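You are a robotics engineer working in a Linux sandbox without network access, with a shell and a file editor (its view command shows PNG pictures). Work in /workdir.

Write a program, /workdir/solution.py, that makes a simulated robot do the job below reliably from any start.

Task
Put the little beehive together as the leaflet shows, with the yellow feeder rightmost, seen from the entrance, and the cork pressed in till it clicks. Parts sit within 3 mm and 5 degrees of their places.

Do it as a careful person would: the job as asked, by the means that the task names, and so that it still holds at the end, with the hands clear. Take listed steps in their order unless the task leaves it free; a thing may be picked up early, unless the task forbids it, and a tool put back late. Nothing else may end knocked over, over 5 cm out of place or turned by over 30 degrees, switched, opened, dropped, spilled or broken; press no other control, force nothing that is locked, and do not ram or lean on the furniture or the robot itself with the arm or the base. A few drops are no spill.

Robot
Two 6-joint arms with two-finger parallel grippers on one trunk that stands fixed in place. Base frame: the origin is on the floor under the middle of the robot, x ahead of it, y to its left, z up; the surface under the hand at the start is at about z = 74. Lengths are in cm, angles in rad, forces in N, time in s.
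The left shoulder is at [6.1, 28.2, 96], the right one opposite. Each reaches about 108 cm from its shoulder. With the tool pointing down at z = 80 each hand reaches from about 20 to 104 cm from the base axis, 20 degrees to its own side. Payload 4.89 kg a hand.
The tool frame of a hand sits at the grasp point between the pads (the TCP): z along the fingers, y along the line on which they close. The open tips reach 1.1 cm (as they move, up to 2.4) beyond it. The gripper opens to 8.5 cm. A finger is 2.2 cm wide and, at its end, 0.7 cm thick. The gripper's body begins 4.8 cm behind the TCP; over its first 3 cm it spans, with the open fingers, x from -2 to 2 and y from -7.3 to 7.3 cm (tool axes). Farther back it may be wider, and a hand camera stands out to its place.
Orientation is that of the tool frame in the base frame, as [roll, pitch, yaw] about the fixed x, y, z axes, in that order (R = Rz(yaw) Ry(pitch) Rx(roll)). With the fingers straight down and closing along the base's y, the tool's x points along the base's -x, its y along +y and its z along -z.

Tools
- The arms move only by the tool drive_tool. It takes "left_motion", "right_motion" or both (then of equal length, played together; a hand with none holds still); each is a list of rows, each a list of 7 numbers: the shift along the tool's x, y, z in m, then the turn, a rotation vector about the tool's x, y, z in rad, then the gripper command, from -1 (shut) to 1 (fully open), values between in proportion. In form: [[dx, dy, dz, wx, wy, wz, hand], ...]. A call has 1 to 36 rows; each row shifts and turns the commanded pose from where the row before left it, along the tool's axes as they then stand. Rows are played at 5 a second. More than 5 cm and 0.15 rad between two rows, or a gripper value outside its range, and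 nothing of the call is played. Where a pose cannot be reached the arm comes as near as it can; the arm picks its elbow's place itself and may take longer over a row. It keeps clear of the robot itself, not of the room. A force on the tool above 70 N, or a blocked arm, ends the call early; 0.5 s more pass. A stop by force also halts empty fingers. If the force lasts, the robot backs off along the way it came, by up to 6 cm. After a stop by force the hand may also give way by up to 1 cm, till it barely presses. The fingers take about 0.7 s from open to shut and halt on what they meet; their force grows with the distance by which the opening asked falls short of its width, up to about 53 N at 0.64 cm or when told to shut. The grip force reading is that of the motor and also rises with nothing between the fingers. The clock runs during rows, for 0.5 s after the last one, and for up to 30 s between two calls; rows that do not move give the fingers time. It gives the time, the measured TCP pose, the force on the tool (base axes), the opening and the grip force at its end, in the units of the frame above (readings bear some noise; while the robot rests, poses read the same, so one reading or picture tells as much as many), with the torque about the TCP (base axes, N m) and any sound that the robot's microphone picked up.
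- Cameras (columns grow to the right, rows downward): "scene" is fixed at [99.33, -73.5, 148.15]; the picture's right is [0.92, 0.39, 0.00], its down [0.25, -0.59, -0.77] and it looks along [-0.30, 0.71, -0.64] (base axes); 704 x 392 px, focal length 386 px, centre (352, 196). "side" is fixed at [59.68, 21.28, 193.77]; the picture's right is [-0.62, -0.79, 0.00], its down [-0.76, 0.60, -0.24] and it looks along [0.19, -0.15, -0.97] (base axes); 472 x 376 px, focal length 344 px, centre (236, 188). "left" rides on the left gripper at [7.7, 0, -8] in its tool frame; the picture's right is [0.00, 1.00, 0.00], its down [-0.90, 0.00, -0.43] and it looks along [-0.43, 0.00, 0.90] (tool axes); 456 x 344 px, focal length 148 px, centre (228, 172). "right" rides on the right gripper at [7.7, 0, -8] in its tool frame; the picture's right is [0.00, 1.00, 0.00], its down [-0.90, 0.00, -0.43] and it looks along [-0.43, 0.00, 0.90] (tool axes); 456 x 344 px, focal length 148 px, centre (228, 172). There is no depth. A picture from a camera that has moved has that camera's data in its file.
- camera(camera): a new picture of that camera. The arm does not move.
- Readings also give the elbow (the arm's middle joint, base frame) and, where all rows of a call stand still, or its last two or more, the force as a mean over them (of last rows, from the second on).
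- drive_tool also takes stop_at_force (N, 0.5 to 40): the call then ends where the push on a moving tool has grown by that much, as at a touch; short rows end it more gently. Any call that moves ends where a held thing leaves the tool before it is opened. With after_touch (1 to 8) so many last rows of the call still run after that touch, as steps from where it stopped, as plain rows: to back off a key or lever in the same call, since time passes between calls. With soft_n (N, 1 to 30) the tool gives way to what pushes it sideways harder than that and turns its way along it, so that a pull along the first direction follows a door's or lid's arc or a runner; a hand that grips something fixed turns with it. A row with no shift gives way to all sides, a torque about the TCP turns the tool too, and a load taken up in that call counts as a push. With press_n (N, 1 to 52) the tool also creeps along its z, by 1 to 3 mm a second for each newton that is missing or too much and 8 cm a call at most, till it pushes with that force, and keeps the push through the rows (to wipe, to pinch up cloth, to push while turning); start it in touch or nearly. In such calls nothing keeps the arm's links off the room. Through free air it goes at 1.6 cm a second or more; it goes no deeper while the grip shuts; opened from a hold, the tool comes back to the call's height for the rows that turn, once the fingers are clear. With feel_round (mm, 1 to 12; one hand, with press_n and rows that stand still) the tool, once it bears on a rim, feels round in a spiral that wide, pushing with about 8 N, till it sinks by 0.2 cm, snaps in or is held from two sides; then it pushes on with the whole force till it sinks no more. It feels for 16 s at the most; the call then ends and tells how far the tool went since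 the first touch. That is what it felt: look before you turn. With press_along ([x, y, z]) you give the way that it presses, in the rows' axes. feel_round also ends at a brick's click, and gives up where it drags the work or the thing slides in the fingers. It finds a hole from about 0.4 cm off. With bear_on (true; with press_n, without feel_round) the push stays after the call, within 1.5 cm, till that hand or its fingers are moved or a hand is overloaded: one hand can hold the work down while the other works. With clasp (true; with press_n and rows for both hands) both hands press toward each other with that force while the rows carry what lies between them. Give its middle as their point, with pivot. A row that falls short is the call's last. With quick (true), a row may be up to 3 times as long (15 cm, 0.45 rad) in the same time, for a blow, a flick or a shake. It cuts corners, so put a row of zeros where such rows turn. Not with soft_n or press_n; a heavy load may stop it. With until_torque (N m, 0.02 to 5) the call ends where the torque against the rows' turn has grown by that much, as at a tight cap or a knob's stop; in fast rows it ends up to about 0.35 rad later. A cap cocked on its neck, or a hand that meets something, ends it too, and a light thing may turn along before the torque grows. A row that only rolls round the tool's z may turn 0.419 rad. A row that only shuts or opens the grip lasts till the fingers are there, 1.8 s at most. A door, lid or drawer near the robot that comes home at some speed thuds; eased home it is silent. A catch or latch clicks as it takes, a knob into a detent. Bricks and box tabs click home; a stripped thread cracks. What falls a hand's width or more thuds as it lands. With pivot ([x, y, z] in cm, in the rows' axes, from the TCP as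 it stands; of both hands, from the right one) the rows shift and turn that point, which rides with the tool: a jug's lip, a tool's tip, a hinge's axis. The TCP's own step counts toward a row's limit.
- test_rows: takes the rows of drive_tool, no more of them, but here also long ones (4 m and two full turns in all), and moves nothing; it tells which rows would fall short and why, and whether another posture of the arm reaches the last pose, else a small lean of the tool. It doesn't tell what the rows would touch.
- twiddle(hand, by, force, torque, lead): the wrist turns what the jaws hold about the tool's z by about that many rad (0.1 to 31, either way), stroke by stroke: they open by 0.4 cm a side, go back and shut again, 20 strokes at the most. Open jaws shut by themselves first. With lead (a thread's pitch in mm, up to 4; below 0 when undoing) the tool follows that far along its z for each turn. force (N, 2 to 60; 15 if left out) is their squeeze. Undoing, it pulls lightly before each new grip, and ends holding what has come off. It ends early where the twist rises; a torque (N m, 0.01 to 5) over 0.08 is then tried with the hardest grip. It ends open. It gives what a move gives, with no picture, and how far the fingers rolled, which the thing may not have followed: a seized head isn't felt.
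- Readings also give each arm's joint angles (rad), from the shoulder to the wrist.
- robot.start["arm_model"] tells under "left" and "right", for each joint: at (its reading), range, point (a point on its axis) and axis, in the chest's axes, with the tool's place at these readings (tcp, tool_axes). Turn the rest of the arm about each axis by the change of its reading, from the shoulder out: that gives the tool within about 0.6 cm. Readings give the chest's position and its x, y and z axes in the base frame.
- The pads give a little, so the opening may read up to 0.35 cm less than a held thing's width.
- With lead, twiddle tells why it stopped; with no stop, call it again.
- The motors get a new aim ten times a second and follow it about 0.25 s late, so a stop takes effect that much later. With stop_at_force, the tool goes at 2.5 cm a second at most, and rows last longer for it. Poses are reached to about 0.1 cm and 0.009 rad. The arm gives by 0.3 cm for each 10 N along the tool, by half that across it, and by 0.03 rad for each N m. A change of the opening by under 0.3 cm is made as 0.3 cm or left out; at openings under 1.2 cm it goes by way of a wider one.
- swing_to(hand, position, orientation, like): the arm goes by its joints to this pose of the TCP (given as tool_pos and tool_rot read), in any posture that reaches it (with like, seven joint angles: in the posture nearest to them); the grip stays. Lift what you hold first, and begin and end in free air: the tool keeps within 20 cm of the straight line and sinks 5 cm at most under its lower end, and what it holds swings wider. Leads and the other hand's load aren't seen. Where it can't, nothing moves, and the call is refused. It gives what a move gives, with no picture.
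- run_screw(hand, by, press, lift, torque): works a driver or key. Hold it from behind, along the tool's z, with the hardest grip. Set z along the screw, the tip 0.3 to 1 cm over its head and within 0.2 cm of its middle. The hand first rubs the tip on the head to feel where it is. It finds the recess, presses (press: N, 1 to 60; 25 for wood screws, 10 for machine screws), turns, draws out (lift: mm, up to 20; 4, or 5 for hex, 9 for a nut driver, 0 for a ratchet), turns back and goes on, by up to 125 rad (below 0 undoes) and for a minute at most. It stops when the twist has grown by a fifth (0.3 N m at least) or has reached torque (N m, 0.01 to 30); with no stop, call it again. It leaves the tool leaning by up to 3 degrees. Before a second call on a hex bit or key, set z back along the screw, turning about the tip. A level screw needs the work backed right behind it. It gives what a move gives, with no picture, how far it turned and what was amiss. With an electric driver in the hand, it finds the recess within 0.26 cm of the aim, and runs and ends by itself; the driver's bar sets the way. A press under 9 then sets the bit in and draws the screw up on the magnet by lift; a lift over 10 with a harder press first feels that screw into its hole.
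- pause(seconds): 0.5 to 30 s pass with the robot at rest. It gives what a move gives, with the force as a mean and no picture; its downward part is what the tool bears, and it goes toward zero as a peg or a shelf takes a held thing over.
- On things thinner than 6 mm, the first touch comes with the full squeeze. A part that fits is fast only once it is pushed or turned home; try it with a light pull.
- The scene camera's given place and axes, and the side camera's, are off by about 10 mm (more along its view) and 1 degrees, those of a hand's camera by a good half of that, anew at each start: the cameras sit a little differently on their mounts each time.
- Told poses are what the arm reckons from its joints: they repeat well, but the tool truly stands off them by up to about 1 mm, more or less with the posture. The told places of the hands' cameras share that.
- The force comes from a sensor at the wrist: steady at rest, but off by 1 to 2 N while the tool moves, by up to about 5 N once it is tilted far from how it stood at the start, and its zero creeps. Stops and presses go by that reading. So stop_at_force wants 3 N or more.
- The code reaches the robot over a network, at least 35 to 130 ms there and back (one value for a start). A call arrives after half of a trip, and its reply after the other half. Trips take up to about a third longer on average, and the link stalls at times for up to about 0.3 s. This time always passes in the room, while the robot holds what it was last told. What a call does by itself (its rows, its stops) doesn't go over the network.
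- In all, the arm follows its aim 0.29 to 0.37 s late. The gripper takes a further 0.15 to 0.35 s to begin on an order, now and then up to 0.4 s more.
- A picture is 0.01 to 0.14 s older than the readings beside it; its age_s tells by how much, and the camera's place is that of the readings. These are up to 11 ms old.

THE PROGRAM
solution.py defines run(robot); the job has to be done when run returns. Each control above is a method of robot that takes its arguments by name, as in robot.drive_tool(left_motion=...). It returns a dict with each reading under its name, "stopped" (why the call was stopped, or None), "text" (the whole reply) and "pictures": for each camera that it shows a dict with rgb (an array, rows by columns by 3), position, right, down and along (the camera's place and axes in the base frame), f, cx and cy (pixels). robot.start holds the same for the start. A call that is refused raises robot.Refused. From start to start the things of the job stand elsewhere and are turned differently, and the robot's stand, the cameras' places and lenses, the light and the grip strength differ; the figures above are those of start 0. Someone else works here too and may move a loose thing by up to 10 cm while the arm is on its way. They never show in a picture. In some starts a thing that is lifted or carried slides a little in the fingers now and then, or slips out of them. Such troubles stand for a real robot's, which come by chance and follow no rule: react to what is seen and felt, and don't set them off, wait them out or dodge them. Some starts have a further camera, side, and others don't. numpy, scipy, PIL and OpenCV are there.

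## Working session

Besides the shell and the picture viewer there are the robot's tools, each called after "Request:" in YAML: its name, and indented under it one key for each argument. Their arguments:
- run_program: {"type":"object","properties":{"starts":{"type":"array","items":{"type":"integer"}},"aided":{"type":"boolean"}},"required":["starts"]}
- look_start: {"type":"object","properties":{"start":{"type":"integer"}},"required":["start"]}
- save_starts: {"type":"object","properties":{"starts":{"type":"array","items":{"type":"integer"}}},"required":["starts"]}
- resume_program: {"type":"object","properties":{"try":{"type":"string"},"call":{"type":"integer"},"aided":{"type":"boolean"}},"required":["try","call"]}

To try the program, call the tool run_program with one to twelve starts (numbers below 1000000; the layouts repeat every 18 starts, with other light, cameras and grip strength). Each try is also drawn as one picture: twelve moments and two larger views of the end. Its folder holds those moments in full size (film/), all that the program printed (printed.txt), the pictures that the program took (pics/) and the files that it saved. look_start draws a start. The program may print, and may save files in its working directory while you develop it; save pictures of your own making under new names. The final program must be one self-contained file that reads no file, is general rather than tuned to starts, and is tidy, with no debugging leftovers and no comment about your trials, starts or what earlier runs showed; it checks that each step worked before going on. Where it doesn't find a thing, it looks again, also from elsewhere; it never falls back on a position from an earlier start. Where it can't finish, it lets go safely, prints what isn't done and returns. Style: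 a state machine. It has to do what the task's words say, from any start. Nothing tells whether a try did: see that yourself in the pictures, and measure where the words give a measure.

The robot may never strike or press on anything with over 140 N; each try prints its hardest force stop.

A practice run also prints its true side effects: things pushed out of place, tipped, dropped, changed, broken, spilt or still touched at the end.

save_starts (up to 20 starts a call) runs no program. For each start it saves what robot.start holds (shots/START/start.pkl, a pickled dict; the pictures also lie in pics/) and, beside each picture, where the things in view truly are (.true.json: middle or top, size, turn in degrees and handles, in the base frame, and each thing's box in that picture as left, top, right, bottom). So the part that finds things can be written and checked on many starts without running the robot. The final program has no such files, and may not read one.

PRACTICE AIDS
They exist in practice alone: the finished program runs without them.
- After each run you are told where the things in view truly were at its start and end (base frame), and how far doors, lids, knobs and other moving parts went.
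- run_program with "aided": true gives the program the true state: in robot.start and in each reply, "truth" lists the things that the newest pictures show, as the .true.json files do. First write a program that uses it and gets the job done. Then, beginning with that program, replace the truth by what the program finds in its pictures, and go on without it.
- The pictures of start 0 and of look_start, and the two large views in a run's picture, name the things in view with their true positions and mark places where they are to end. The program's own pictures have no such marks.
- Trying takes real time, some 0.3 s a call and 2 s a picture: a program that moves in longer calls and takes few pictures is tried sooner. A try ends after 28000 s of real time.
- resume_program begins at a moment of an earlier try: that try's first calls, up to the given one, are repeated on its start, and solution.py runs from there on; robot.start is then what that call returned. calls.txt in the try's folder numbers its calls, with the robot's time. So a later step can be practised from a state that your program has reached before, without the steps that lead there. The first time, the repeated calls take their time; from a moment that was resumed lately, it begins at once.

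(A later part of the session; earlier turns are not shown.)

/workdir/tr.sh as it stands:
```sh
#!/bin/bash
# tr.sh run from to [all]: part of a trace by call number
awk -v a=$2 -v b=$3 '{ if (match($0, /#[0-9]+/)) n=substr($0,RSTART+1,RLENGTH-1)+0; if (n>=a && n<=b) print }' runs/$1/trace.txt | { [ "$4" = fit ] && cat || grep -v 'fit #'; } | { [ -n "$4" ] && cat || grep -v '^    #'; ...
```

```bash
cd /workdir && cat src/h_plan.py
```

```text
# ------------------------------------------------------------------------------------- planning

CANTS = np.radians([0, -11, 11, -22, 22])
STAGING_COST = 2.5      # of setting a part down on the way, in the measure of the arms' strain
HANDY = np.array([76.0, 0.0, TABLE_HEIGHT])     # where both arms work with ease
MOVING_COST = 10.0      # of building elsewhere than where the floor stands
EASY_BUILD = 30.0       # the cost of a whole hive up to which no better site is sought


@functools.cache
def grasps(kind):
    """All ways to take a part of this kind: the pinches, the tool's poses in the part's frame, and drawbacks."""
    ways = [(pinch, side, lean) for pinch in kind.pinches for side in (-np.pi / 2, np.pi / 2) for lean in pinch.leans]
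    poses = [pinch.tips @ tool_down(0, 0, 1.1 * abs(np.sin(lean)), side, lean) @ shift(z=-tip_length(pinch.width))
             for pinch, side, lean in ways]
    return ([pinch for pinch, _, _ in ways], np.array(poses),
            np.array([pinch.drawback + (lean / 0.45) ** 2 for pinch, _, lean in ways]))


@dataclasses.dataclass
class Plan:
    """How one hand takes a thing to its goal."""
    thing: Thing
    side: int               # which hand
    number: int             # of the grasp
    taking: np.ndarray      # the tool's pose in the thing's frame as the fingers shut
    goal: np.ndarray
    opening: float          # when going down to take it
    release: float          # when letting go
    cost: float
    place: np.ndarray = None    # of the goal in the floor's frame, where it lies in the hive
    dragging: bool = False      # whether the shut finger tips drag it there instead

    @property
    def pinch(self):
        return grasps(self.thing.kind)[0][self.number]

    @property
    def grasp(self):
        return grasps(self.thing.kind)[1][self.number]

    @property
    def way_in(self):
        """The last two poses on the way to taking the thing: from above, as far as the way it lies allows."""
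        aim, across = self.thing.pose @ self.taking, (self.thing.pose @ self.pinch.tips)[:3, 0]
        return [shift(*3 * (UP if self.dragging else unit(UP - across * across[2]))) @ aim, aim]


def raised(poses, height):
    return shift(z=height) @ poses


def alike_poses(kind, pose):
    return [pose @ turn(z=angle) for angle in np.arange(kind.symmetry) * 2 * np.pi / kind.symmetry]


def entry_height(kind):
    """From how far above its place in the hive the part is lowered."""
    return kind.model.high[2] + LUG_DEPTH + 1.2 if kind in RACK_OF else {BLOCK: 3.5, CORK: 3.5}.get(kind, 2.2)


def finger_room(pinch, tool, own, solids):
    """The widest of the pinch's openings that has room at this pose, and what its tightness costs."""
    best = None, np.inf
    for rank, opening in enumerate(pinch.openings):
        hand = gripper(opening), tool
        gap = min(clearance(hand, solid) for solid in solids if solid is not TABLE)
        if min(gap, clearance(hand, own), clearance(hand, TABLE)) > 0.05:
            best = min(best, (opening, 0.2 * rank + 2.5 * max(0.7 - gap, 0)), key=lambda each: each[1])
            if gap > 0.7:
                break
    return best


def cheapest(plans):
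    return min(filter(None, plans), key=lambda plan: plan.cost, default=None)


class Planner:
    """Chooses hands, grasps and places."""

    def __init__(self, arms, scene):
        self.arms, self.scene = arms, scene
        self.failed = []        # (thing, number of the grasp) of attempts that went wrong
        self.in_hand = None     # the plan of a thing that is still held

    def reach_costs(self, kind, poses, lift, solids=()):
        """For each hand, each of the part's poses and each grasp: the arm's strain there and when lifted."""
        tools = np.array(poses)[:, None] @ grasps(kind)[1]
        return np.array([np.maximum(arm.strain(tools, solids), arm.strain(raised(tools, lift))) for arm in self.arms])

    def takings(self, thing, solids=()):
        """For each hand and grasp: the cost, and the tool's pose in the thing's frame.

        A narrow part that stands on the table may be taken with the fingers canted; it tips as they shut.
        """
        pinches, places, drawbacks = grasps(thing.kind)
        narrow = min(thing.kind.model.high[:2]) < 1 and thing.pose[2, 3] < TABLE_HEIGHT + 0.5 and not thing.tipped
        cants = CANTS if narrow else CANTS[:1]
        middles = np.array([pinch.tips for pinch in pinches]) @ shift(z=0.7)
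        ways = np.array([middles @ turn(y=cant) @ np.linalg.inv(middles) @ places for cant in cants])
        costs = np.array([np.maximum(arm.strain(thing.pose @ ways, solids), arm.strain(raised(thing.pose @ ways, 2)))
                          for arm in self.arms]) + 5 * np.abs(cants)[:, None] + drawbacks
        for number in (number for failed, number in self.failed if failed is thing):
            near = np.linalg.norm(middles[:, :3, 3] - middles[number, :3, 3], axis=1) < 1
            costs += 0.8 * near * (middles[:, :3, 0] @ middles[number, :3, 0]) ** 2
            costs[..., number] += 0.6
        if self.in_hand:
            costs[:] = np.inf
            costs[self.in_hand.side, 0, self.in_hand.number] = 0
        return costs.min(axis=1, keepdims=True), ways[costs.argmin(axis=1), np.arange(len(places))]

    def placing_costs(self, kind, goal):
        return self.reach_costs(kind, alike_poses(kind, goal), entry_height(kind)).min(axis=1, keepdims=True)

    def access(self, thing, solids):
        """The least that it costs to take the thing among these solids."""
        costs, ways = self.takings(thing, solids)
        best = np.inf
        for side, _, number in zip(*np.unravel_index(np.argsort(costs, axis=None)[:80], costs.shape)):
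            if costs[side, 0, number] < best:
                room = finger_room(grasps(thing.kind)[0][number], thing.pose @ ways[side, number], thing.solid, solids)
                best = min(best, costs[side, 0, number] + room[1])
        return best

    def transfer(self, thing, goals, lift, goal_costs=0.0):
        """The least awkward way to bring the thing to one of the goals, lowering it by lift; None if there is none."""
        kind, solids, skyline = thing.kind, self.scene.solids(thing), Skyline(self.scene.without(thing))
        pinches, places, _ = grasps(kind)
        costs, ways = self.takings(thing, solids)
        costs = costs + self.reach_costs(kind, goals, lift, solids) + np.reshape(goal_costs, (-1, 1))
        for arm, cost in zip(self.arms, costs):
            cost += 0.1 * np.abs(arm.postures(np.array(goals)[:, None] @ places)[1] - arm.postures(thing.pose @ places)[1])
        room = functools.cache(lambda side, n: finger_room(pinches[n], thing.pose @ ways[side, n], thing.solid, solids))
        best, tried = None, np.zeros(len(pinches))
        for side, choice, number in zip(*np.unravel_index(np.argsort(costs, axis=None), costs.shape)):
            cost, goal, bound = costs[side, choice, number], goals[choice], best.cost - 0.2 if best else np.inf
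            if cost >= bound or tried.sum() > 150:
                break
            opening, tightness = room(side, number)
            if cost + tightness >= bound or tried[number] > (60 if self.in_hand else 5):
                continue
            tried[number] += 1
            start, end = thing.pose @ ways[side, number], goal @ places[number]
            release, end_tightness = finger_room(pinches[number], end, (kind.model, goal), solids)
            cost += tightness + 0.3 * end_tightness
            body = body_points(opening, (kind.model, inverse(places[number])))
            if cost < bound and route(self.arms[side], skyline, body, start, end):
                best = Plan(thing, side, number, ways[side, number], goal, opening, release, cost)
        return best

    def free_spots(self, thing, margin, rest=np.eye(4), added=(), ignored=()):
        """Poses on the table at which the thing would rest clear of the others by the margin."""
        free = Skyline([*self.scene.without(thing, *ignored), *added]).tops <= TABLE_HEIGHT
        room = cv2.distanceTransform(np.uint8(free), cv2.DIST_L2, 5) * self.scene.surface
        middles = np.argwhere(room[::2, ::2] > margin) * 2 + Skyline.CORNER
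        outline, spots = carried(rest, thing.kind.model.points)[:, :2], []
        footprint = np.array(list(itertools.product(*np.linspace(outline.min(axis=0), outline.max(axis=0), 9).T)))
        for yaw in np.arange(24) * np.pi / 12:
            fits = room[Skyline.cells(middles[:, None] + footprint @ turn(z=yaw)[:2, :2].T)].min(axis=1) > margin
            spots.append(np.tile(upright(0, 0, TABLE_HEIGHT, yaw) @ rest, (fits.sum(), 1, 1)))
            spots[-1][:, :2, 3] += middles[fits]
        return np.vstack(spots)

    def staging(self, thing, site):
        """A plan that sets the thing down where it can be taken anew, beside the finished hive.

        A fallen part that can't be set on its feet at once is laid on a side from which it can.
        """
        kind, hive = thing.kind, [(FLOOR.model, site)] + [(each.model, site @ place) for each, place in STEPS]
        _, places, drawbacks = grasps(kind)
        into_hive = drawbacks + self.placing_costs(kind, site @ dict(STEPS)[kind])
        onto_feet = np.where(places[:, 2, 2] < -0.6, drawbacks, np.inf)
        sides = [side for side in rests(kind)[1:5] if thing.tipped and tilt_of(side @ inverse(thing.pose)) > 0.8]
        for lying, onward in ((rests(kind)[:1], into_hive), (sides, onto_feet)):
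            for margin in (4.5, 2.5, 1.5) if lying else ():
                spots = np.vstack([self.free_spots(thing, margin, rest, [Thing(FLOOR, site)]) for rest in lying])
                spots = np.random.default_rng(0).permutation(spots)[:150 * (1 + 2 * thing.tipped)]
                if len(spots):
                    costs = (onward + self.reach_costs(kind, spots, 4, hive)).min(axis=(0, 2))
                    if plan := self.transfer(thing, spots, 3, costs + STAGING_COST):
                        return plan
        return None

    def dragging(self, thing):
        """A plan that drags a part which can't be taken into the open; None if there is none."""
        solids, model = self.scene.solids(thing), thing.kind.model
        top = thing.middle + (20 - cast([thing.solid], thing.middle + 20 * UP, -UP[None])[0][0]) * UP.clip(1e-9)
        if top[2] < TABLE_HEIGHT or crowds(thing.kind, thing.pose, [self.scene.floor.solid]):
            return None
        moves = []
        for length, angle in itertools.product((5, 10), np.arange(16) * np.pi / 8):
            move = length * np.array([np.cos(angle), np.sin(angle), 0])
            gaps = np.array([min(clearance((model, shift(*share * move) @ thing.pose), solid, 6) for solid in solids[:-1])
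                             for share in (0.2, 0.4, 0.6, 0.8, 1)])
            if self.scene.surface[Skyline.cells(top + move)]:
                moves.append((10 * np.maximum(-gaps, 0).sum() - gaps[-1] + 0.2 * np.linalg.norm(top + move - HANDY), move))
        tools = np.array([tool_down(*top, yaw, lean) @ shift(z=-tip_length(0))
                          for lean in (0, 0.4, 0.8) for yaw in np.arange(12) * np.pi / 6])
        for cost, move in sorted(moves, key=lambda each: each[0]):
            ends = np.array([tools, raised(tools, 3), shift(*move) @ tools])
            strains = np.array([arm.strain(ends, solids).max(axis=0) for arm in self.arms]) + np.arange(len(tools)) / 20
            for side, number in zip(*np.unravel_index(np.argsort(strains, axis=None), strains.shape)):
                if np.isfinite(strains[side, number]) and all(clearance((gripper(0), tool), solid) > 0.2
                                                              for tool in ends[:, number] for solid in solids):
                    return Plan(thing, side, 0, inverse(thing.pose) @ tools[number], shift(*move) @ thing.pose,
                                0, 0, cost, dragging=True)
        return None

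    def floor_move(self, site):
        """The next move that brings the floor to the site: small parts that are in the way go first."""
        for thing in self.scene.all(BLOCK, CORK):
            if clearance((FLOOR.model, site), thing.solid) < 1:
                return self.staging(thing, site)
        return self.transfer(self.scene.floor, [site], 3)

    def tidying(self, next_kind):
        """A plan for a part that has fallen over, or has fallen onto the hive before its turn."""
        floor = self.scene.floor
        for thing in self.scene.without(*self.scene.hive):
            astray = thing.kind is not next_kind and crowds(thing.kind, thing.pose, [floor.solid])
            if thing.kind.pinches and (thing.tipped or astray) and (plan := self.staging(thing, floor.pose)):
                return plan
        return None

    def rescue(self, step):
        """A plan that fetches a part from behind the hive before this step's tier bars the way to it."""
        site, kinds = self.scene.floor.pose, [kind for kind, _ in STEPS]
        built = [(kind.model, site @ place) for kind, place in STEPS]
        for thing in self.scene.without(*self.scene.hive):
            if thing.kind in kinds[step + 1:] and apart(thing.pose, site)[0] < 35:
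                turn_of = len(kinds) - 1 - kinds[::-1].index(thing.kind)
                now = self.access(thing, self.scene.solids(thing))
                soon = self.access(thing, self.scene.solids(thing) + [built[step]])
                later = self.access(thing, self.scene.solids(thing, *self.scene.all(*kinds[:turn_of])) + built[:turn_of])
                if soon > now + 1 and later > now + STAGING_COST and (plan := self.staging(thing, site)):
                    return plan
        return None

    def put_down(self, plan, site):
        """A plan that frees the hand of what it holds by this plan; None if there is none."""
        planner = Planner(self.arms, self.scene)
        planner.in_hand = plan
        if plan.thing.kind is FLOOR:
            return planner.transfer(plan.thing, [*self.free_spots(plan.thing, 1.5)[::10], site], 3)
        return planner.staging(plan.thing, site)

    def next_move(self, site):
        """The next plan on the way to a hive at this site; None if there is none."""
        floor = self.scene.floor
        if floor.place is None:
            return self.floor_move(site)
        step = len(self.scene.hive) - 1
        kind, place = STEPS[step]
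        if plan := self.tidying(kind) or kind in (DEEP_BOX, SHALLOW_BOX) and self.rescue(step):
            return plan
        things = [thing for thing in self.scene.loose(kind) if not thing.tipped]
        on_hive = [thing for thing in things if crowds(kind, thing.pose, [floor.solid])]
        goals = alike_poses(kind, floor.pose @ place)
        plan = cheapest(self.transfer(thing, goals, entry_height(kind)) for thing in on_hive or things)
        if plan:
            plan.place = inverse(floor.pose) @ plan.goal
        if not plan or plan.cost > STAGING_COST + 1.5 and not on_hive:
            plan = cheapest([plan] + [self.staging(thing, floor.pose) for thing in on_hive or things])
        return plan

    def last_resort(self):
        """A plan that shifts a part for which there is no other: the next one, or one in the way of the floor."""
        kinds = [STEPS[len(self.scene.hive) - 1][0]] if self.scene.hive else [BLOCK, CORK]
        return cheapest(self.dragging(thing) for kind in kinds for thing in self.scene.loose(kind))

    def rehearse(self, site):
        """What it would cost to build the whole hive at this site; steps that can't be done count dearly."""
        scene, total = self.scene.copy(), 0.0
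        planner = Planner(self.arms, scene)
        for _ in range(len(STEPS) + 8):
            if scene.floor.place is None and same_place(FLOOR, scene.floor.pose, site, 1.5):
                scene.floor.place = np.eye(4)
            plan = planner.next_move(site) if len(scene.hive) <= len(STEPS) else None
            if plan is None:
                break
            plan.thing.pose, plan.thing.place, total = plan.goal, plan.place, total + plan.cost + plan.cost ** 2 / 5
        return total + 100 * (len(STEPS) + 1 - len(scene.hive))

    def site_strain(self, site):
        """About how awkward it is for the arms to put the parts together at this site."""
        return sum((self.placing_costs(kind, site @ place) + grasps(kind)[2]).min(axis=(1, 2)).clip(0, 4).mean()
                   * INVENTORY[kind] for kind, place in dict(STEPS).items())

    def site(self):
        """Where to build: where the floor stands, unless the arms work much more easily elsewhere."""
        floor, small = self.scene.floor, self.scene.all(BLOCK, CORK)
        options = [(self.rehearse(floor.pose), floor.pose)]
        if options[0][0] > EASY_BUILD:
            spots = self.free_spots(floor, 1.9, ignored=small)
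            spots = sorted(spots, key=lambda spot: np.hypot(*spot[:2, 3] * [1, 2]) + 10 * abs(spot[0, 0]))[:300:2]
            in_the_way = [sum(clearance((FLOOR.model, spot), thing.solid) < 1 for thing in small) for spot in spots]
            costs = [self.site_strain(spot) + STAGING_COST * count for spot, count in zip(spots, in_the_way)]
            for index in np.argsort(costs):
                if len(options) < 6 and not any(same_place(FLOOR, spots[index], site, 3) for _, site in options):
                    options.append((self.rehearse(spots[index]) + MOVING_COST, spots[index]))
        return min(options, key=lambda each: each[0])[1]
```

```bash
cd /workdir && ./tr.sh 026_start72 360 400 all
```

```text
 #360 t568 l rows 15 [93.16, 34.94, 81.69] w 2.16 F [-0.1, 0.4, -0.7] T [-0.08, -0.01, 0.02]
 #361 t570 l rows 2 [93.15, 34.95, 81.68] w 2.96 F [-0.2, 0.4, -1.0] T [-0.07, -0.05, 0.02]
 locate inner cover True err [ 0.04 0.07 -0.08] yaw -0.0 tilt 0.2/0
GRASP #362 real 591
 #363 t571 l rows 2 [93.17, 34.84, 81.7] w 2.96 F [0.1, 0.4, -0.8] T [-0.08, 0.01, 0.03]
 #364 t574 l rows 10 sf4 [93.18, 34.86, 77.91] w 2.96 F [-0.1, 0.4, -0.9] T [-0.09, -0.03, 0.02]
 locate inner cover True err [ 0.01 0.07 -0.07] yaw 0.0 tilt 0.1/0
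 locate inner cover True err [ 0.03 0.07 -0.09] yaw -0.0 tilt 0.0/0
 #366 t576 l rows 2 [93.17, 34.86, 77.91] w 1.2 F [-0.1, 0.5, -1.0] T [0.02, -0.08, 0.06]
 #367 t578 l rows 6 sf14 [93.14, 34.9, 80.0] w 1.2 F [-0.1, 0.5, -2.2] T [-0.02, -0.03, 0.01]
 hold [ 0.06 0. 0.05 0. -0.03 0. ] err [ 0.01 0.01 -0.14] yaw 0.2 tilt 0.4/0
CARRY #368 real 598
 #369 t582 l rows 14 [93.22, 34.85, 104.81] w 1.2 F [0.0, 1.3, -1.9] T [-0.15, 0.01, -0.01]
 #370 t586 l rows 15 [77.14, 27.22, 105.17] w 1.2 F [0.0, 0.9, -1.8] T [-0.12, 0.08, 0.04]
 hold [ 0.06 0. 0.05 0. -0.03 0. ] err [ 0.06 -0. -0.06] yaw 0.4 tilt 0.4/0
 hive [ 83.55 10.06 73.91 0.01 -0.01 -84.57] err [ 0.04 0.06 -0.04] yaw -0.6 tilt 0.0/0
 #372 t589 l rows 7 [77.22, 9.07, 105.06] w 1.2 F [-0.3, 0.9, -1.7] T [-0.13, 0.03, 0.02]
SEAT #372 real 608
 hold [ 0.06 0. 0.05 0. -0.03 0. ] err [ 0.06 -0.06 -0.12] yaw 0.5 tilt 0.3/0
 hive [84.67 9.59 73.91 -0. -0. 6.72] err [ 1.17 -0.41 -0.04] yaw -89.3 tilt 0.0/0
 #374 t592 l rows 25 sf5.0 [79.94, 7.25, 104.98] w 1.2 F [-0.4, 0.9, -1.8] T [-0.15, 0.03, 0.03] left hand out of reach, approached as far as the arm can: row 9 (row 9: j
 TROUBLE Trouble('the left arm fell short of its pose')
RECOVER #374 real 612
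CARRY #374 real 612
 #375 t597 l rows 20 [87.73, 35.34, 80.07] w 1.2 F [-0.5, 0.3, -1.4] T [-0.03, 0.02, 0.01]
SET_DOWN #375 real 616
 hold [ 0.06 0. 0.05 0. -0.03 0. ] err [ 0.02 -0.03 -0.02] yaw 0.0 tilt 0.5/0
 #377 t599 l rows 2 sf5.0 [87.76, 35.26, 80.08] w 1.2 F [-0.2, 0.3, -2.0] T [-0.01, 0.06, 0.01]
 #378 t600 l rows 4 sf5.0 [87.71, 35.38, 79.02] w 1.2 F [-0.7, 0.6, -1.7] T [-0.08, -0.03, 0.01]
 #379 t603 l rows 9 sf5.0 [87.7, 35.29, 77.94] w 1.2 F [-0.5, 0.4, -0.3] T [-0.26, -0.09, -0.04]  TOUCH
 lower -0.5 -> -0.03
 misfit aside 0.01 proud -0.01
 #380 t604 l rows 2 [87.7, 35.3, 77.94] w 3.0 F [0.4, 0.6, -0.9] T [-0.08, 0.07, 0.04]
 #381 t607 l rows 8 sf8 [87.71, 35.3, 80.86] w 3.0 F [-0.7, 1.3, -2.2] T [-0.15, -0.11, -0.01]
 locate inner cover True err [-0.01 0.1 -0.07] yaw 0.0 tilt 0.2/0
CHOOSE #382 real 624
== inner cover at [ 93.98 34.1 73.93 -0.11 0.15 -104.95] left lean 0 cant 0 pinch [8.2 0. 1.3] w1.2 open 3.0/3.0 cost 0.1 -> hive [ 84.67 9.59 98.51 0.01 -0. -173.28] att
APPROACH #382 real 624
 #383 t608 l rows 2 [87.7, 35.29, 81.5] w 3.0 F [-0.9, 0.9, -1.4] T [-0.1, -0.12, -0.02]
 #384 t612 l rows 14 [91.87, 26.11, 94.36] w 3.0 F [-0.2, 1.2, -0.7] T [-0.18, -0.01, 0.02]
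 locate inner cover True err [ 0. 0.1 -0.13] yaw 0.0 tilt 0.2/0
GRASP #385 real 627
 #386 t613 l rows 2 [91.94, 26.26, 94.36] w 3.0 F [-1.1, 0.7, -0.2] T [-0.13, -0.13, 0.02]
 #387 t621 l rows 35 sf4 [91.85, 26.27, 78.95] w 3.0 F [-0.5, 0.8, 0.0] T [-0.13, -0.04, 0.03]
 #388 t623 l rows 4 sf4 [91.87, 26.09, 77.63] w 3.0 F [-0.5, 0.8, 0.1] T [-0.13, -0.06, 0.03]
 locate inner cover True err [ 0.03 0.08 -0.08] yaw 0.1 tilt 0.1/0
 locate inner cover True err [ 0.03 0.08 -0.09] yaw 0.1 tilt 0.1/0
 #390 t625 l rows 2 [91.87, 26.1, 77.64] w 1.2 F [0.0, 0.6, -0.3] T [-0.07, 0.0, 0.07]
 #391 t627 l rows 6 sf14 [91.84, 26.11, 79.73] w 1.2 F [0.1, 0.7, -1.8] T [-0.19, 0.06, 0.02]
 hold [-0.03 0. -0.06 0. -0.45 0. ] err [-0.02 0.01 -0.04] yaw 0.0 tilt 0.3/0
CARRY #392 real 637
 #393 t630 l rows 9 [91.78, 26.1, 94.43] w 1.2 F [0.1, 0.1, -1.7] T [-0.09, 0.06, 0.02]
 #394 t634 l rows 17 [76.52, 2.64, 104.76] w 1.2 F [0.0, 0.7, -1.6] T [-0.12, 0.13, 0.03]
 hold [-0.03 0. -0.06 0. -0.45 0. ] err [ 0.06 0. -0.07] yaw -0.1 tilt 0.2/0
 hive [84.67 9.59 73.91 -0. -0. 6.72] err [ 1.17 -0.41 -0.04] yaw -89.3 tilt 0.0/0
 TROUBLE Trouble("the hive isn't seen where it stood")
RECOVER #395 real 646
CARRY #395 real 647
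 #396 t639 l rows 17 [91.97, 26.03, 94.44] w 1.2 F [-1.0, 0.9, -1.6] T [-0.22, -0.09, 0.03]
SET_DOWN #396 real 651
 hold [-0.03 0. -0.06 0. -0.45 0. ] err [0.05 0.04 0.01] yaw -0.1 tilt 0.3/0
 #398 t641 l rows 2 sf5.0 [91.86, 26.07, 94.46] w 1.2 F [-0.3, 0.6, -1.4] T [-0.19, -0.01, 0.03]
 #399 t649 l rows 36 sf5.0 [91.7, 26.04, 78.74] w 1.2 F [-0.7, 0.6, -0.7] T [-0.19, -0.05, 0.03]
 #400 t651 l rows 9 sf5.0 [91.84, 26.13, 77.65] w 1.2 F [-0.9, 0.5, -0.5] T [-0.15, -0.09, 0.02]  TOUCH
 lower -0.5 -> -0.03
 misfit aside 0.05 proud 0.02
```

```bash
cd /workdir && cat src/d_view.py
```

```text
# ------------------------------------------------------------------------------------- pictures

class View:
    """A picture with its camera's pose and the pixels that the gripper doesn't cover."""

    def __init__(self, picture, pose, clear=None, gain=1.0):
        self.image = cv2.GaussianBlur(np.asarray(picture["rgb"], np.float32), (0, 0), 0.6)
        self.pose = pose
        self.focal = picture["f"]
        self.centre = np.array([picture["cx"], picture["cy"]]) - 0.5
        self.clear = np.ones(self.image.shape[:2], np.uint8) if clear is None else clear
        self.paints = COLOURS * gain    # as they look to this camera, in this light
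        self.carrying = []              # the (model, pose) of what the hand held

    @property
    def eye(self):
        return self.pose[:3, 3]

    def project(self, points):
        local = (points - self.eye) @ self.pose[:3, :3]
        return np.where(local[..., 2:] > 0.5, self.focal * local[..., :2] / np.maximum(local[..., 2:], 0.5)
                        + self.centre, -1e4)

    def rays(self, pixels):
        flat = (pixels - self.centre) / self.focal
        return unit(np.c_[flat, np.ones(len(flat))]) @ self.pose[:3, :3].T

    def sees(self, pixels):
        rows, columns = self.clear.shape
        u, v = np.moveaxis(np.rint(pixels).astype(int), -1, 0)
        inside = (u >= 2) & (u < columns - 2) & (v >= 2) & (v < rows - 2)
        return inside & (self.clear[np.clip(v, 0, rows - 1), np.clip(u, 0, columns - 1)] > 0)

    def colours(self, pixels):
        """The colours at a two-dimensional array of pixels."""
        return cv2.remap(self.image, pixels.astype(np.float32), None, cv2.INTER_CUBIC, borderMode=cv2.BORDER_REPLICATE)


def camera_pose(picture):
    return pose_of(picture["position"], [picture["right"], picture["down"], picture["along"]])


def clear_of_gripper(picture, mount, opening):
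    """The mask of the pixels that the hand's own gripper leaves free."""
    view = View(picture, mount)
    covered = np.zeros_like(view.clear)
    for solid in finger_solids(opening) + PALM:
        pixels = view.project(solid)
        pixels = pixels[pixels[:, 0] > -1e4].astype(np.int32)
        cv2.fillConvexPoly(covered, cv2.convexHull(pixels), 1)
    return 1 - cv2.dilate(covered, cv2.getStructuringElement(cv2.MORPH_ELLIPSE, (7, 7)))


def shading(normals):
    """How bright faces look, compared with one that looks up."""
    return 0.55 + 0.45 * np.maximum(normals[..., 2:], 0)


def weighted_chroma(change):
    """A change of log colour, with its hue part stressed: shadows alter that part least."""
    return 2.0 * change - change.mean(axis=-1, keepdims=True)


@dataclasses.dataclass
class Marks:
    """Points on a model's visible edges, and where the picture has fitting edges across them."""
    view: View
    points: np.ndarray      # in the fitted frame
    pixels: np.ndarray
    normals: np.ndarray
    weights: np.ndarray
    contrast: np.ndarray    # the expected change of colour along the normal; zero where unknown
    offsets: np.ndarray = None
    strengths: np.ndarray = None

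    def search(self, reach):
        """Finds up to four edges within so many pixels of each mark."""
        steps = np.arange(-reach - 1.5, reach + 1.6, 0.5)
        line = self.pixels[:, None] + steps[:, None] * self.normals[:, None]
        along = (self.normals @ [[0, 1], [-1, 0]])[:, None]
        colours = sum(self.view.colours(line + side * along) for side in (-1, 0, 1)) / 3
        level = colours[:, np.abs(steps) <= 4].mean(axis=1, keepdims=True)
        level = 0.6 * level + 0.4 * level.mean(axis=2, keepdims=True) + 8
        change = weighted_chroma((colours[:, 3:] - colours[:, :-3]) / level)
        known = self.contrast.any(axis=1)[:, None]
        score = np.where(known, np.einsum("nsc,nc->ns", change, self.contrast), np.linalg.norm(change, axis=2))
        before, here, after = score[:, :-2], score[:, 1:-1], score[:, 2:]
        peak = (here > before) & (here >= after) & (here > 0.03) & self.view.sees(line[:, 2:-3])
        offsets = steps[2:-3] + 0.25 + 0.25 * (after - before) / np.maximum(2 * here - before - after, 1e-6)
        strengths = np.where(peak, here ** 2 / (here ** 2 + 0.11 ** 2), 0)
        best = np.argsort(-strengths, axis=1)[:, :4]
        self.offsets = np.take_along_axis(np.where(peak, offsets, 0), best, axis=1)
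        self.strengths = np.take_along_axis(strengths, best, axis=1)
        return self

    def moves(self, pose):
        """How far each mark lies along its normal when the model is at this pose."""
        return ((self.view.project(carried(pose, self.points)) - self.pixels) * self.normals).sum(axis=1)

    def slopes(self, pose):
        """The change of moves with small shifts and turns in the model's own axes."""
        base = self.moves(pose)
        return np.stack([(self.moves(pose @ nudge(1e-3 * axis)) - base) / 1e-3 for axis in np.eye(6)], axis=1)


def nudge(six):
    return shift(*six[:3]) @ turn(*six[3:])


def edge_marks(view, group, pose, others):
    """Marks the edges that a group of (model, place) pairs ought to show at this pose among the others."""
    things = [(model, pose @ place) for model, place in group] + others + view.carrying
    own = np.vstack([carried(place, model.points) for model, place in group])
    directions = np.vstack([model.directions @ (pose @ place)[:3, :3].T for model, place in group])
    points = carried(pose, own)
    pixels = view.project(points)
    kept = np.flatnonzero(view.sees(pixels))
    sight = points[kept] - view.eye
    kept = kept[cast(things, view.eye, unit(sight))[0] > np.linalg.norm(sight, axis=1) - 0.03]
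    pixels = pixels[kept]
    run = (view.project(points[kept] + 0.01 * directions[kept]) - pixels) * 30
    normals = unit(run) @ [[0, 1], [-1, 0]]
    beside = pixels + np.array([-1.7, -0.45, 0.45, 1.7])[:, None, None] * normals
    _, paint, facing, _ = cast(things, view.eye, view.rays(beside.reshape(-1, 2)))
    paint, facing = paint.reshape(4, -1), facing.reshape(4, -1, 3)
    shade = np.log(np.minimum(view.paints[paint] * shading(facing), 255))
    contrast = weighted_chroma(shade[2] - shade[1])
    size = np.linalg.norm(contrast, axis=1)
    unknown = (paint[1:3] == PAINT["unknown"]).any(axis=0)
    alone = (np.abs(shade[0] - shade[1]).max(axis=1) < 0.15) & (np.abs(shade[3] - shade[2]).max(axis=1) < 0.15)
    weights = (np.minimum(np.linalg.norm(run, axis=1), 4) * np.where(alone, 1, 0.35)
               * np.where(unknown, 0.6, np.clip(2 * size - 0.4, 0, 1)))
    good = weights > 0.1
    return Marks(view, own[kept][good], pixels[good], normals[good], weights[good],
                 (unit(contrast) * ~unknown[:, None])[good])


@dataclasses.dataclass
class Fit:
    pose: np.ndarray
    match: float = 0.0      # the share of the expected edges that the pictures show
    extent: float = 0.0     # about how many pixels long those edges are


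def agreement(offsets, strengths, moves, width):
    return strengths * np.exp(-0.5 * ((offsets - moves[..., None]) / width) ** 2)


def balanced(weights, slopes):
    """Shares in which the short edges that fix one way across the table count as much as the long ones."""
    grip = weights[:, None] * np.abs(slopes[:, :2])
    shares = (grip / (grip.sum(axis=0) + 0.1 * grip.sum())).sum(axis=1) + 1e-9
    return shares / shares.sum()


def best_jump(marks, pose, leeway, reach):
    """The nudge within the leeway that lays most marks on edges, by a narrowing random search."""
    slopes = np.vstack([m.slopes(pose) for m in marks])
    offsets, strengths, weights = (np.concatenate([getattr(m, name) for m in marks])
                                   for name in ("offsets", "strengths", "weights"))
    chance = np.random.default_rng(0)
    some = chance.choice(len(weights), 200, p=balanced(weights, slopes))
    steps = np.arange(-reach - 2, reach + 2.1, 0.25)
    span = np.minimum(leeway, reach / (np.sqrt((slopes[some] ** 2).mean(axis=0)) + 1e-6))
    best = np.zeros((1, 6))
    for count, share in ((2500, 1), (1200, 0.3), (800, 0.1)):
        table = agreement(offsets[some], strengths[some], steps[:, None], 0.8 + share * reach / 8).max(axis=2)
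        tries = np.vstack([best, best[chance.integers(len(best), size=count)]
                           + share * span * chance.uniform(-1, 1, (count, 6))])
        rows = np.clip(np.rint((tries @ slopes[some].T - steps[0]) * 4).astype(int), 0, len(steps) - 1)
        score = table[rows, np.arange(len(some))].mean(axis=1) - 0.01 * ((tries / (leeway + 1e-9)) ** 2).sum(axis=1)
        best = tries[np.argsort(-score)[:12]]
    return best[0]


def settle(marks, pose, prior, leeway):
    """Robust least squares of the marks on their edges, held toward the prior pose."""
    offsets, strengths, weights = (np.concatenate([getattr(m, name) for m in marks])
                                   for name in ("offsets", "strengths", "weights"))
    slopes = np.vstack([m.slopes(pose) for m in marks])
    stiffness = np.diag(1 / (leeway + 1e-5) ** 2)
    for width in (1.3, 1.0, 0.8, 0.6, 0.6, 0.6):
        moves = np.concatenate([m.moves(pose) for m in marks])
        agree = agreement(offsets, strengths, moves, width)
        misses = offsets[np.arange(len(moves)), agree.argmax(axis=1)] - moves
        trust = weights * agree.max(axis=1) / 2
        away = inverse(prior) @ pose
        normal = slopes.T @ (trust[:, None] * slopes) + stiffness
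        pull = slopes.T @ (trust * misses) - stiffness @ np.r_[away[:3, 3], rotation_vector(away)]
        pose = pose @ nudge(np.linalg.solve(normal, pull))
    return Fit(pose, balanced(weights, slopes) @ agreement(offsets, strengths, moves, 0.9).max(axis=1), weights.sum())


def align(mark, guess, leeway, reaches):
    """Lays the marks that mark(pose) gives on the pictures' edges, searching ever fewer pixels round them."""
    leeway = np.array(leeway, float)
    result = Fit(guess)
    for reach in reaches:
        marks = [m.search(reach) for m in mark(result.pose) if len(m.points)]
        if sum(len(m.points) for m in marks) < 8:
            return Fit(guess)
        jump = best_jump(marks, result.pose, leeway, reach) if reach > 3 else np.zeros(6)
        result = settle(marks, result.pose @ nudge(jump), guess, leeway)
    return result


def fit(views, group, guess, others, leeway, reaches=(8, 3)):
    """Fits the group's pose to the views.  leeway: three shifts and three turns, as if the group stood upright."""
    mix = (inverse(guess) @ turn(z=yaw_of(guess)))[:3, :3] ** 2
    leeway = np.sqrt(np.reshape(leeway, (2, 3)) ** 2 @ mix.T).ravel()
    return align(lambda pose: [edge_marks(view, group, pose, others) for view in views], guess, leeway, reaches)


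def track(views, group, guess, others, tight, *wider):
    """A fit within the tight leeway, unless one of the wider (leeway, margin) matches better by its margin."""
    options = [(fit(views, group, guess, others, tight, (3, 2)), 0)]
    options += [(fit(views, group, guess, others, leeway, (12, 5, 2)), margin) for leeway, margin in wider]
    return max(options, key=lambda each: each[0].match - each[1])[0]


def mount_error(pictures):
    """How a hand's camera sits off its told place, from the outline of the open gripper in its pictures."""
    view = View(dict(pictures[0], rgb=np.mean([picture["rgb"] for picture in pictures], axis=0)), np.eye(4))
    lines = carried(inverse(CAMERA_MOUNT), np.vstack([FINGER_OUTLINE, FINGER_OUTLINE[:, ::-1] * [1, -1, 1]]))
    runs = np.repeat(lines[:, 1] - lines[:, 0], 8, axis=0)
    points = np.repeat(lines[:, 0], 8, axis=0) + runs * np.tile(np.arange(0.5, 8) / 8, len(lines))[:, None]

    def mark(pose):
        pixels = view.project(carried(pose, points))
        normals = unit(view.project(carried(pose, points + 0.01 * runs)) - pixels) @ [[0, 1], [-1, 0]]
        seen = view.sees(pixels + [0, 3])
        return [Marks(view, points[seen], pixels[seen], normals[seen], np.full(seen.sum(), 4.0),
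                      unit(np.ones_like(points[seen])))]

    guesses = [align(mark, shift(*offset), (1, 1, 1, 0.012, 0.012, 0.012), (16, 6, 3))
               for offset in itertools.product((-0.8, 0, 0.8), (-0.8, 0, 0.8), (-1.5, -0.75, 0, 0.75, 1.5))]
    best = max(guesses, key=lambda guess: guess.match)
    found = align(mark, shift(*best.pose[:3, 3]), (1, 1, 1, 0.02, 0.02, 0.02), (8, 4, 2, 2))
    return inverse(found.pose), found.match
```

```bash
cd /workdir && cat src/f_search.py
```

```text
# --------------------------------------------------------------------------------------- search

CELL = 0.4
SURE_SCORE, FAIR_SCORE, HINT_SCORE = 0.95, 0.8, 0.65      # of a sighting
LEAST_EXTENT = 150      # pixels of edges
WORK_AREA = (52.0, 118.0, -72.0, 78.0)
OUTLOOKS = unit(np.random.default_rng(0).normal(size=(400, 3)))     # directions all round a part


def light_gain(views):
    """How bright the table's green looks in one camera's views, in red, green and blue."""
    colours = []
    for view in views:
        pixels = view.project(np.mgrid[62:100, -58:58, TABLE_HEIGHT:TABLE_HEIGHT + 1].reshape(3, -1).T)
        colours.extend(view.colours(pixels[None, view.sees(pixels)])[0])
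    red, green, blue = np.transpose(colours)
    return np.median(np.array(colours)[(green > 0.98 * red) & (green > blue)], axis=0) / COLOURS[PAINT["green"]]


def likeness(colours, own):
    """From 0 to 1: how well colours in a picture fit a paint's own."""
    unclipped = np.maximum(own * (colours / own).max(axis=-1, keepdims=True), colours)
    seen, own = np.log(np.where(colours > 245, unclipped, np.maximum(colours, 0)) + 15), np.log(own + 15)
    level = (seen - own).mean(axis=-1)
    tint = own - own.mean(axis=-1, keepdims=True)
    off = seen - own - level[..., None]
    depth, paler = np.linalg.norm(tint, axis=-1), (off * unit(tint)).sum(axis=-1)
    misfit = ((level / 0.42) ** 2 + (paler / (0.1 + 0.2 * depth)) ** 2
              + ((off ** 2).sum(axis=-1) - paler ** 2) / (0.09 + 0.06 * depth) ** 2)
    return 1 / (1 + misfit / 4) ** 2


@functools.lru_cache(maxsize=48)
def painted(view, paint):
    """For each pixel: its likeness to the paint times its weight, and the weight; steep rays count most."""
    pixels = np.indices(view.clear.shape[::-1]).T.reshape(-1, 2)
    weight = view.clear * np.maximum(-view.rays(pixels)[:, 2], 0).reshape(view.clear.shape) ** 3
    return np.float32(np.dstack([weight * likeness(view.image, np.float32(view.paints[paint])), weight]))


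def paint_map(views, paint, height, area):
    """For each cell of a level plane: how much the views show the paint there, and how much they show another."""
    x0, x1, y0, y1 = area
    total = 0
    for view in views:
        lens = np.c_[np.diag([view.focal, view.focal, 1])[:, :2], np.r_[view.centre, 1]]
        plane = np.c_[[0, CELL, 0], [CELL, 0, 0], np.array([x0, y0, height]) - view.eye]
        total = total + cv2.warpPerspective(painted(view, paint), lens @ view.pose[:3, :3].T @ plane,
                                            (round((y1 - y0) / CELL), round((x1 - x0) / CELL)),
                                            flags=cv2.INTER_LINEAR | cv2.WARP_INVERSE_MAP)
    return total[..., 0] / (total[..., 1] + 0.01), (total[..., 1] - total[..., 0]) / (total[..., 1] + 0.01)


def top_pattern(model, rest):
    """The resting model from above, in layers: paint, height, points on the layer and points just round it."""
    span = np.arange(-model.radius - 1.5, model.radius + 1.5, 0.2)
    middle = carried(rest, model.middle)
    grid = np.dstack(np.meshgrid(span + middle[0], span + middle[1], indexing="ij"))
    eye = middle + [0.03, 0.03, 400]
    rays = unit(np.c_[grid.reshape(-1, 2), np.full(len(span) ** 2, middle[2])] - eye)
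    depth, paint, _, _ = cast([(model, rest)], eye, rays)
    paint, height = paint.reshape(grid.shape[:2]), (eye[2] + rays[:, 2] * depth).reshape(grid.shape[:2])
    step = np.floor(np.minimum(height.max() - height, 99) / 0.7)
    layers = []
    for each, level in sorted(set(zip(paint[height > -1], step[height > -1]))):
        inside = (paint == each) & (step == level)
        gap = cv2.distanceTransform(np.uint8(~inside), cv2.DIST_L2, 3) * 0.2
        outside = (gap > 0.3) & (gap < 0.9) & ((paint != each) | (step > level + 4))
        if outside.sum() > 8 and inside.sum() > 12:
            layers.append((each, np.median(height[inside]), grid[inside], grid[outside]))
    return layers


def likely_poses(views, kind, look, rest, area, count):
    """Scores and poses on the table, best first, at which the look's pattern from above shows in the views."""
    layers, chance = top_pattern(look, rest), np.random.default_rng(0)
    margin = int(np.linalg.norm(np.vstack([layer[3] for layer in layers]), axis=1).max() / CELL) + 2
    wide = np.array(area) + np.array([-1, 1, -1, 1]) * margin * CELL
    probes = []
    for paint, height, inside, outside in layers:
        maps = paint_map(views, paint, TABLE_HEIGHT + height, wide)
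        share = round(80 * len(outside) / sum(len(layer[3]) for layer in layers) + 0.2)
        for seen, points in zip(maps, (inside, outside)):
            probes += [(seen, point) for point in chance.choice(points, share)]
    rows, columns = np.array(probes[0][0].shape) - 2 * margin
    period = 2 * np.pi / (kind.symmetry if tilt_of(rest) < 0.1 else 1)
    yaws = np.linspace(0, period, int(period * look.radius / 0.7) + 1, endpoint=False)
    scores = np.zeros((len(yaws), rows, columns), np.float32)
    for score, yaw in zip(scores, yaws):
        corners = np.rint(np.array([point for _, point in probes]) @ turn(z=yaw)[:2, :2].T / CELL).astype(int) + margin
        for (seen, _), (row, column) in zip(probes, corners):
            score += seen[row:row + rows, column:column + columns]
    found = []
    for _ in range(count):
        best, row, column = np.unravel_index(scores.argmax(), scores.shape)
        pose = upright(area[0] + row * CELL, area[2] + column * CELL, TABLE_HEIGHT, yaws[best]) @ rest
        found.append((scores[best, row, column] / len(probes), look, pose))
        alike = np.abs(wrapped(yaws - yaws[best], period)) < 0.6
        scores[alike, max(row - 6, 0):row + 7, max(column - 6, 0):column + 7] = -np.inf
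    return found


@functools.cache
def silhouettes(model):
    """For each outlook: points on the model as it is seen from there and points just round it, their paints, and its area."""
    chance, table = np.random.default_rng(0), []
    for outlook in OUTLOOKS:
        across = unit(np.cross(outlook, [0.31, 0.53, 0.79]))
        plane = chance.uniform(-1, 1, (1500, 2)) @ [across, np.cross(outlook, across)] * (model.radius + 1)
        rays = unit(plane - 40 * outlook)
        depth, paint, _ = model.cast(model.middle + 40 * outlook, rays)
        hits = np.flatnonzero(np.isfinite(depth))
        gaps = np.linalg.norm(plane[:, None] - plane[hits], axis=2).min(axis=1)
        inside, outside = np.resize(hits, 48), np.resize(np.flatnonzero((gaps > 0.5) & (gaps < 1.2)), 24)
        table.append((np.vstack([40 * outlook + rays[inside] * depth[inside, None], plane[outside]]),
                      np.r_[paint[inside], np.full(len(outside), PAINT["unknown"])], len(hits)))
    return [np.array(column) for column in zip(*table)]


class Surprise:
    """Where a view shows a model's paints although the known solids have other ones there."""

    def __init__(self, view, model, solids):
        self.view, self.model, image = view, model, view.image[::2, ::2]
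        pixels = 2 * np.indices(image.shape[1::-1]).T.reshape(-1, 2)
        depth, paint, normal, _ = cast(solids, view.eye, view.rays(pixels))
        explained = np.maximum(likeness(image, (view.paints[paint] * shading(normal)).reshape(image.shape)), 0.25)
        self.depth, self.gain = depth.reshape(explained.shape), np.zeros((len(PAINTS), *explained.shape))
        for paint in set(model.paints):
            self.gain[paint] = np.maximum(*(likeness(image, shade * view.paints[paint]) for shade in (0.6, 1))) - explained
        self.gain = np.maximum(self.gain, 0.3 * self.gain)
        self.gain[PAINT["unknown"]] = -2 * self.gain.max(axis=0)

    def filled(self, turns, middles):
        """How well the model would fill it out, turned in these ways and with its middle at these places."""
        points, paints, areas = silhouettes(self.model)
        outlook = (((self.view.eye - middles)[:, None] @ turns)[:, 0] @ OUTLOOKS.T).argmax(axis=1)
        points = points[outlook] @ turns.transpose(0, 2, 1) + middles[:, None]
        pixels = self.view.project(points)
        seen = self.view.sees(pixels)
        u, v = np.moveaxis(np.rint(pixels / 2).astype(int) * seen[..., None], -1, 0)
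        seen &= (np.linalg.norm(points - self.view.eye, axis=-1) < self.depth[v, u] + 0.3) | (paints[outlook] == PAINT["unknown"])
        return areas[outlook] * (self.gain[paints[outlook], v, u] * seen).mean(axis=1)


def fallen_poses(views, kind, solids, skyline, area, count=12):
    """Poses over the area, in any attitude, at which the part best fills out what is new in the views."""
    model = kind.model
    surprises, chance = [Surprise(view, model, solids) for view in views], np.random.default_rng(0)
    low, high = (*area[::2], TABLE_HEIGHT - 8), (*area[1::2], skyline.tops.max() + 8)
    corners = model.points[ConvexHull(model.points).vertices] - model.middle
    quarter_turns = Rotation.create_group("O").as_matrix()

    def scored(turns, middles):
        """Brings the middles to heights at which the model may rest, and scores the poses."""
        below = (turns[:, 2] @ corners.T).min(axis=1)
        middles[:, :2] = np.clip(middles[:, :2], low[:2], high[:2])
        middles[:, 2] = np.clip(middles[:, 2], TABLE_HEIGHT - below, skyline.grown[1][skyline.cells(middles)] - below)
        return sum(surprise.filled(turns, middles) for surprise in surprises)

    turns = (Rotation.from_rotvec(chance.uniform(-1, 1, (15000, 3)) * [0.2, 0.2, np.pi]).as_matrix()
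             @ chance.choice(rests(kind) + 3 * rests(kind)[:1], 15000)[:, :3, :3])
    middles = chance.uniform(low, high, (len(turns), 3))
    scores, found = scored(turns, middles), []
    for _ in range(count):
        first = scores.argmax()
        attitude, middle = turns[first], middles[first]
        scores[np.linalg.norm(middles - middle, axis=1) < model.radius + 1] *= 0.75
        scores[first] = -np.inf
        for _ in range(20):
            sizes = np.exp(chance.uniform(-3.5, 0, (200, 1))) * (np.arange(200) > 0)[:, None]
            tries = Rotation.from_rotvec(0.6 * sizes * chance.normal(size=(200, 3))).as_matrix() @ attitude
            tries[-48:] = tries[-48:] @ np.tile(quarter_turns, (2, 1, 1))
            places = middle + 0.4 * model.radius * sizes * chance.normal(size=(200, 3))
            best = scored(tries, places).argmax()
            attitude, middle = tries[best], places[best]
        tries, places = attitude @ quarter_turns, np.tile(middle, (24, 1))
        found += zip(scored(tries, places), tries, places)
    return [pose_of(middle, attitude.T) @ shift(*-model.middle)
            for score, attitude, middle in sorted(found, key=lambda each: -each[0]) if score > 0]


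def paint_match(views, model, pose, others, absent=False):
    """How well the colours fit where the model should show among the others: its own, or if it is absent, theirs."""
    inner = carried(pose, np.random.default_rng(0).uniform(model.low, model.high, (250, 3)))
    fits = [np.zeros(1)]
    for view in views:
        pixels = view.project(inner)
        pixels = pixels[view.sees(pixels)]
        _, paint, normal, met = cast([(model, pose)] + others + view.carrying, view.eye, view.rays(pixels))
        own = met == 0
        if absent:
            _, paint, normal, _ = cast(others, view.eye, view.rays(pixels))
        if own.any():
            fits.append(likeness(view.colours(pixels[None, own])[0], view.paints[paint[own]] * shading(normal[own])))
    return np.concatenate(fits).mean()


def best_views(views, model, pose, count=3):
    """The views that show most of the model."""
    points = carried(pose, model.points[::7])
    return sorted(views, key=lambda view: -view.sees(view.project(points)).mean() ** 2
                  * (view.eye[2] - pose[2, 3]) / np.linalg.norm(view.eye - pose[:3, 3]) ** 2)[:count]


def clearance(a, b, far=1.5):
    """The gap between two (model, pose) pairs, at most far; below zero where they overlap."""
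    gap = far
    if np.linalg.norm(carried(a[1], a[0].middle) - carried(b[1], b[0].middle)) < a[0].radius + b[0].radius + far:
        for (model, pose), (other, other_pose) in ((a, b), (b, a)):
            points = carried(inverse(other_pose) @ pose, model.points)
            points = points[((points > other.low - far) & (points < other.high + far)).all(axis=1)]
            if len(points):
                gap = min(gap, other.distance(points).min())
    return gap


# ---------------------------------------------------------------------------------------- scene

@dataclasses.dataclass(eq=False)
class Thing:
    kind: Kind
    pose: np.ndarray
    place: np.ndarray = None    # in the floor's frame, once it is part of the hive

    @property
    def solid(self):
        return self.kind.model, self.pose

    @property
    def points(self):
        return carried(self.pose, self.kind.model.points)

    @property
    def middle(self):
        return carried(self.pose, self.kind.model.middle)

    @property
    def tipped(self):
        return tilt_of(self.pose) > 0.35


def overlaps(kind, pose, solids):
    snug = RACK_OF[kind].model if kind in RACK_OF else None
    return any(clearance((kind.model, pose), solid) < (-0.7 if solid[0] is snug else -0.4) for solid in solids)


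def crowds(kind, pose, solids):
    """Whether the part's middle would be where something else stands; only frames may be in a rack."""
    middle = carried(pose, kind.model.middle)
    for model, place in solids:
        outside = np.abs(carried(inverse(place), middle) - model.middle) - (model.high - model.middle)
        holder = model is TABLE[0] or kind in RACK_OF and model is RACK_OF[kind].model
        if not holder and outside[:2].max() < 0.5:
            return True
    return False


def same_place(kind, a, b, near, angle=0.4):
    turned = wrapped(yaw_of(inverse(a) @ b), 2 * np.pi / kind.symmetry)
    return np.linalg.norm(a[:3, 3] - b[:3, 3]) < near and max(abs(turned), tilt_of(inverse(a) @ b)) < angle


class Scene:
    """What is known to stand on the table."""

    def __init__(self):
        self.things = []
        self.surface = None     # the cells of a skyline that are known to be table top
        self.lost = None        # the thing that went missing last

    def without(self, *left_out):
        return [thing for thing in self.things if thing not in left_out]

    def outline_surface(self):
        self.surface = Skyline.covered(np.vstack([thing.points for thing in self.things]))

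    def forget(self, thing):
        self.things, self.lost = self.without(thing), thing

    def all(self, *kinds):
        return [thing for thing in self.things if thing.kind in kinds]

    @property
    def floor(self):
        return self.all(FLOOR)[0]

    @property
    def hive(self):
        return [thing for thing in self.things if thing.place is not None]

    def loose(self, kind):
        return [thing for thing in self.all(kind) if thing.place is None]

    def copy(self):
        scene = Scene()
        scene.things, scene.surface = [dataclasses.replace(thing) for thing in self.things], self.surface
        return scene

    def solids(self, *left_out):
        return [thing.solid for thing in self.without(*left_out)] + [TABLE]

    def rack_slots(self, kind):
        return [rack.pose @ shift(x, 0, 1.6) for rack in self.all(RACK_OF.get(kind)) for x in RACK_PITCH * SLOTS]

    def racked(self, rack):
        """The frames that hang in a rack, each with its place there."""
        return [(thing, place) for thing in self.things if RACK_OF.get(thing.kind) is rack.kind
                for x, yaw in itertools.product(RACK_PITCH * SLOTS, (0, np.pi)) for place in [upright(x, 0, 1.6, yaw)]
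                if apart(thing.pose, rack.pose @ place)[0] < 1.8 and apart(thing.pose, rack.pose @ place)[1] < 0.2]

    def sightings(self, views, kind, area, count, others):
        """Scores and poses, best first, at which the views show a part of this kind among the other solids."""
        likely = [each for look in kind.looks for level in kind.levels
                  for each in likely_poses(views, kind, look, shift(z=level), area, 25)]
        guesses = [(kind.model, pose) for pose in self.rack_slots(kind) if not crowds(kind, pose, others)]
        wanted = len(guesses) + 2 * count + 3 * len(kind.looks) + 2 * len(kind.levels)
        for _, look, pose in sorted(likely, key=lambda each: -each[0]):
            if (len(guesses) < wanted and not any(look is seen and same_place(kind, pose, at, 2) for seen, at in guesses)
                    and not crowds(kind, pose, others)):
                guesses.append((look, pose))
        leeway = (0.8, 0.8, 0.8, 0.08, 0.04, 0.1) if len(kind.levels) > 1 else (0.8, 0.8, 0.02, 0.005, 0.005, 0.1)
        found = []
        for look, guess in guesses:
            near = best_views(views, look, guess)
            result = fit(near, [(look, np.eye(4))], guess, others, leeway)
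            if result.match > 0.35 and not overlaps(kind, result.pose, others) and not crowds(kind, result.pose, others):
                in_slot = any(same_place(kind, result.pose, slot, 0.6) for slot in self.rack_slots(kind))
                found.append((result.match + 0.7 * paint_match(near, look, result.pose, others) + 0.1 * in_slot,
                              result.pose))
        return sorted(found, key=lambda each: -each[0])

    def open_places(self, kind):
        """The places in the hive and in the racks into which a dropped part of this kind may have fallen."""
        if not self.hive:
            return self.rack_slots(kind)
        level = max(thing.place[2, 3] for thing in self.hive if thing.kind in TIERS)
        places = [self.floor.pose @ place for each, place in STEPS[len(self.hive) - 1:]
                  if (each is kind or each in RACK_OF and RACK_OF[each] is RACK_OF.get(kind)) and place[2, 3] < level + 12]
        return places + self.rack_slots(kind)

    def fallen_sightings(self, views, kind, point):
        """Scores and poses round the point at which the views show a part of this kind in any attitude."""
        others, group, found = self.solids(), [(kind.model, np.eye(4))], []
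        front, back = np.flatnonzero(self.surface.any(axis=1))[[0, -1]] + Skyline.CORNER[0]
        x, y = np.clip(point[0], front, back), point[1]
        area = (max(x - 20, front - 3), min(x + 20, back + 4 - kind.model.radius), y - 20, y + 20)
        frames = [thing.solid for thing in self.all(*RACK_OF)]
        guesses = places = [pose for pose in self.open_places(kind) if kind not in RACK_OF or not crowds(kind, pose, frames)]
        for pose in fallen_poses(views, kind, others, Skyline(self.things), area):
            if len(guesses) < 30 and not any(same_place(kind, pose, guess, 0.6, 0.15) for guess in guesses):
                guesses = guesses + [pose]
        for guess in guesses:
            near = best_views(views, kind.model, guess)
            result = fit(near, group, guess, others, (0.6, 0.6, 0.5, 0.15, 0.15, 0.15), (12, 8, 4, 2))
            if result.match > 0.35 and result.extent > LEAST_EXTENT / 2:
                present, absent = (paint_match(near, kind.model, result.pose, others, each) for each in (False, True))
                in_place = any(same_place(kind, result.pose, place, 0.8, 0.1) for place in places)
                found.append((result.match + 0.7 * present - 0.5 * max(absent - 0.5 * present, 0) + 0.1 * in_place
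                              - 0.15 * overlaps(kind, result.pose, others), result.pose))
        return found

    def discover(self, views, kind, least_score, stations=None):
        """Adds things of this kind until all are there, as far as the views show them.

        With stations, the places that were looked at closely, fallen parts are sought too, and a likely
        sighting far from all of them isn't trusted: it is returned as the next place to look at.
        """
        known, count = None, INVENTORY[kind]
        while known != len(self.all(kind)) < count:
            known = len(self.all(kind))
            found = self.sightings(views, kind, WORK_AREA, count - known, self.solids())
            found += self.fallen_sightings(views[-6:], kind, stations[-1]) if stations and kind.pinches else []
            for score, pose in sorted(found, key=lambda each: -each[0]):
                thing, twins = Thing(kind, pose), [twin.solid for twin in self.all(kind)]
                if len(twins) == count or overlaps(kind, pose, twins) or crowds(kind, pose, twins) and not thing.tipped:
                    continue
                if stations and score > HINT_SCORE and np.linalg.norm(stations - thing.middle, axis=1).min() > 10:
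                    return thing.middle
                if score > least_score:
                    self.things.append(thing)
        return None
```

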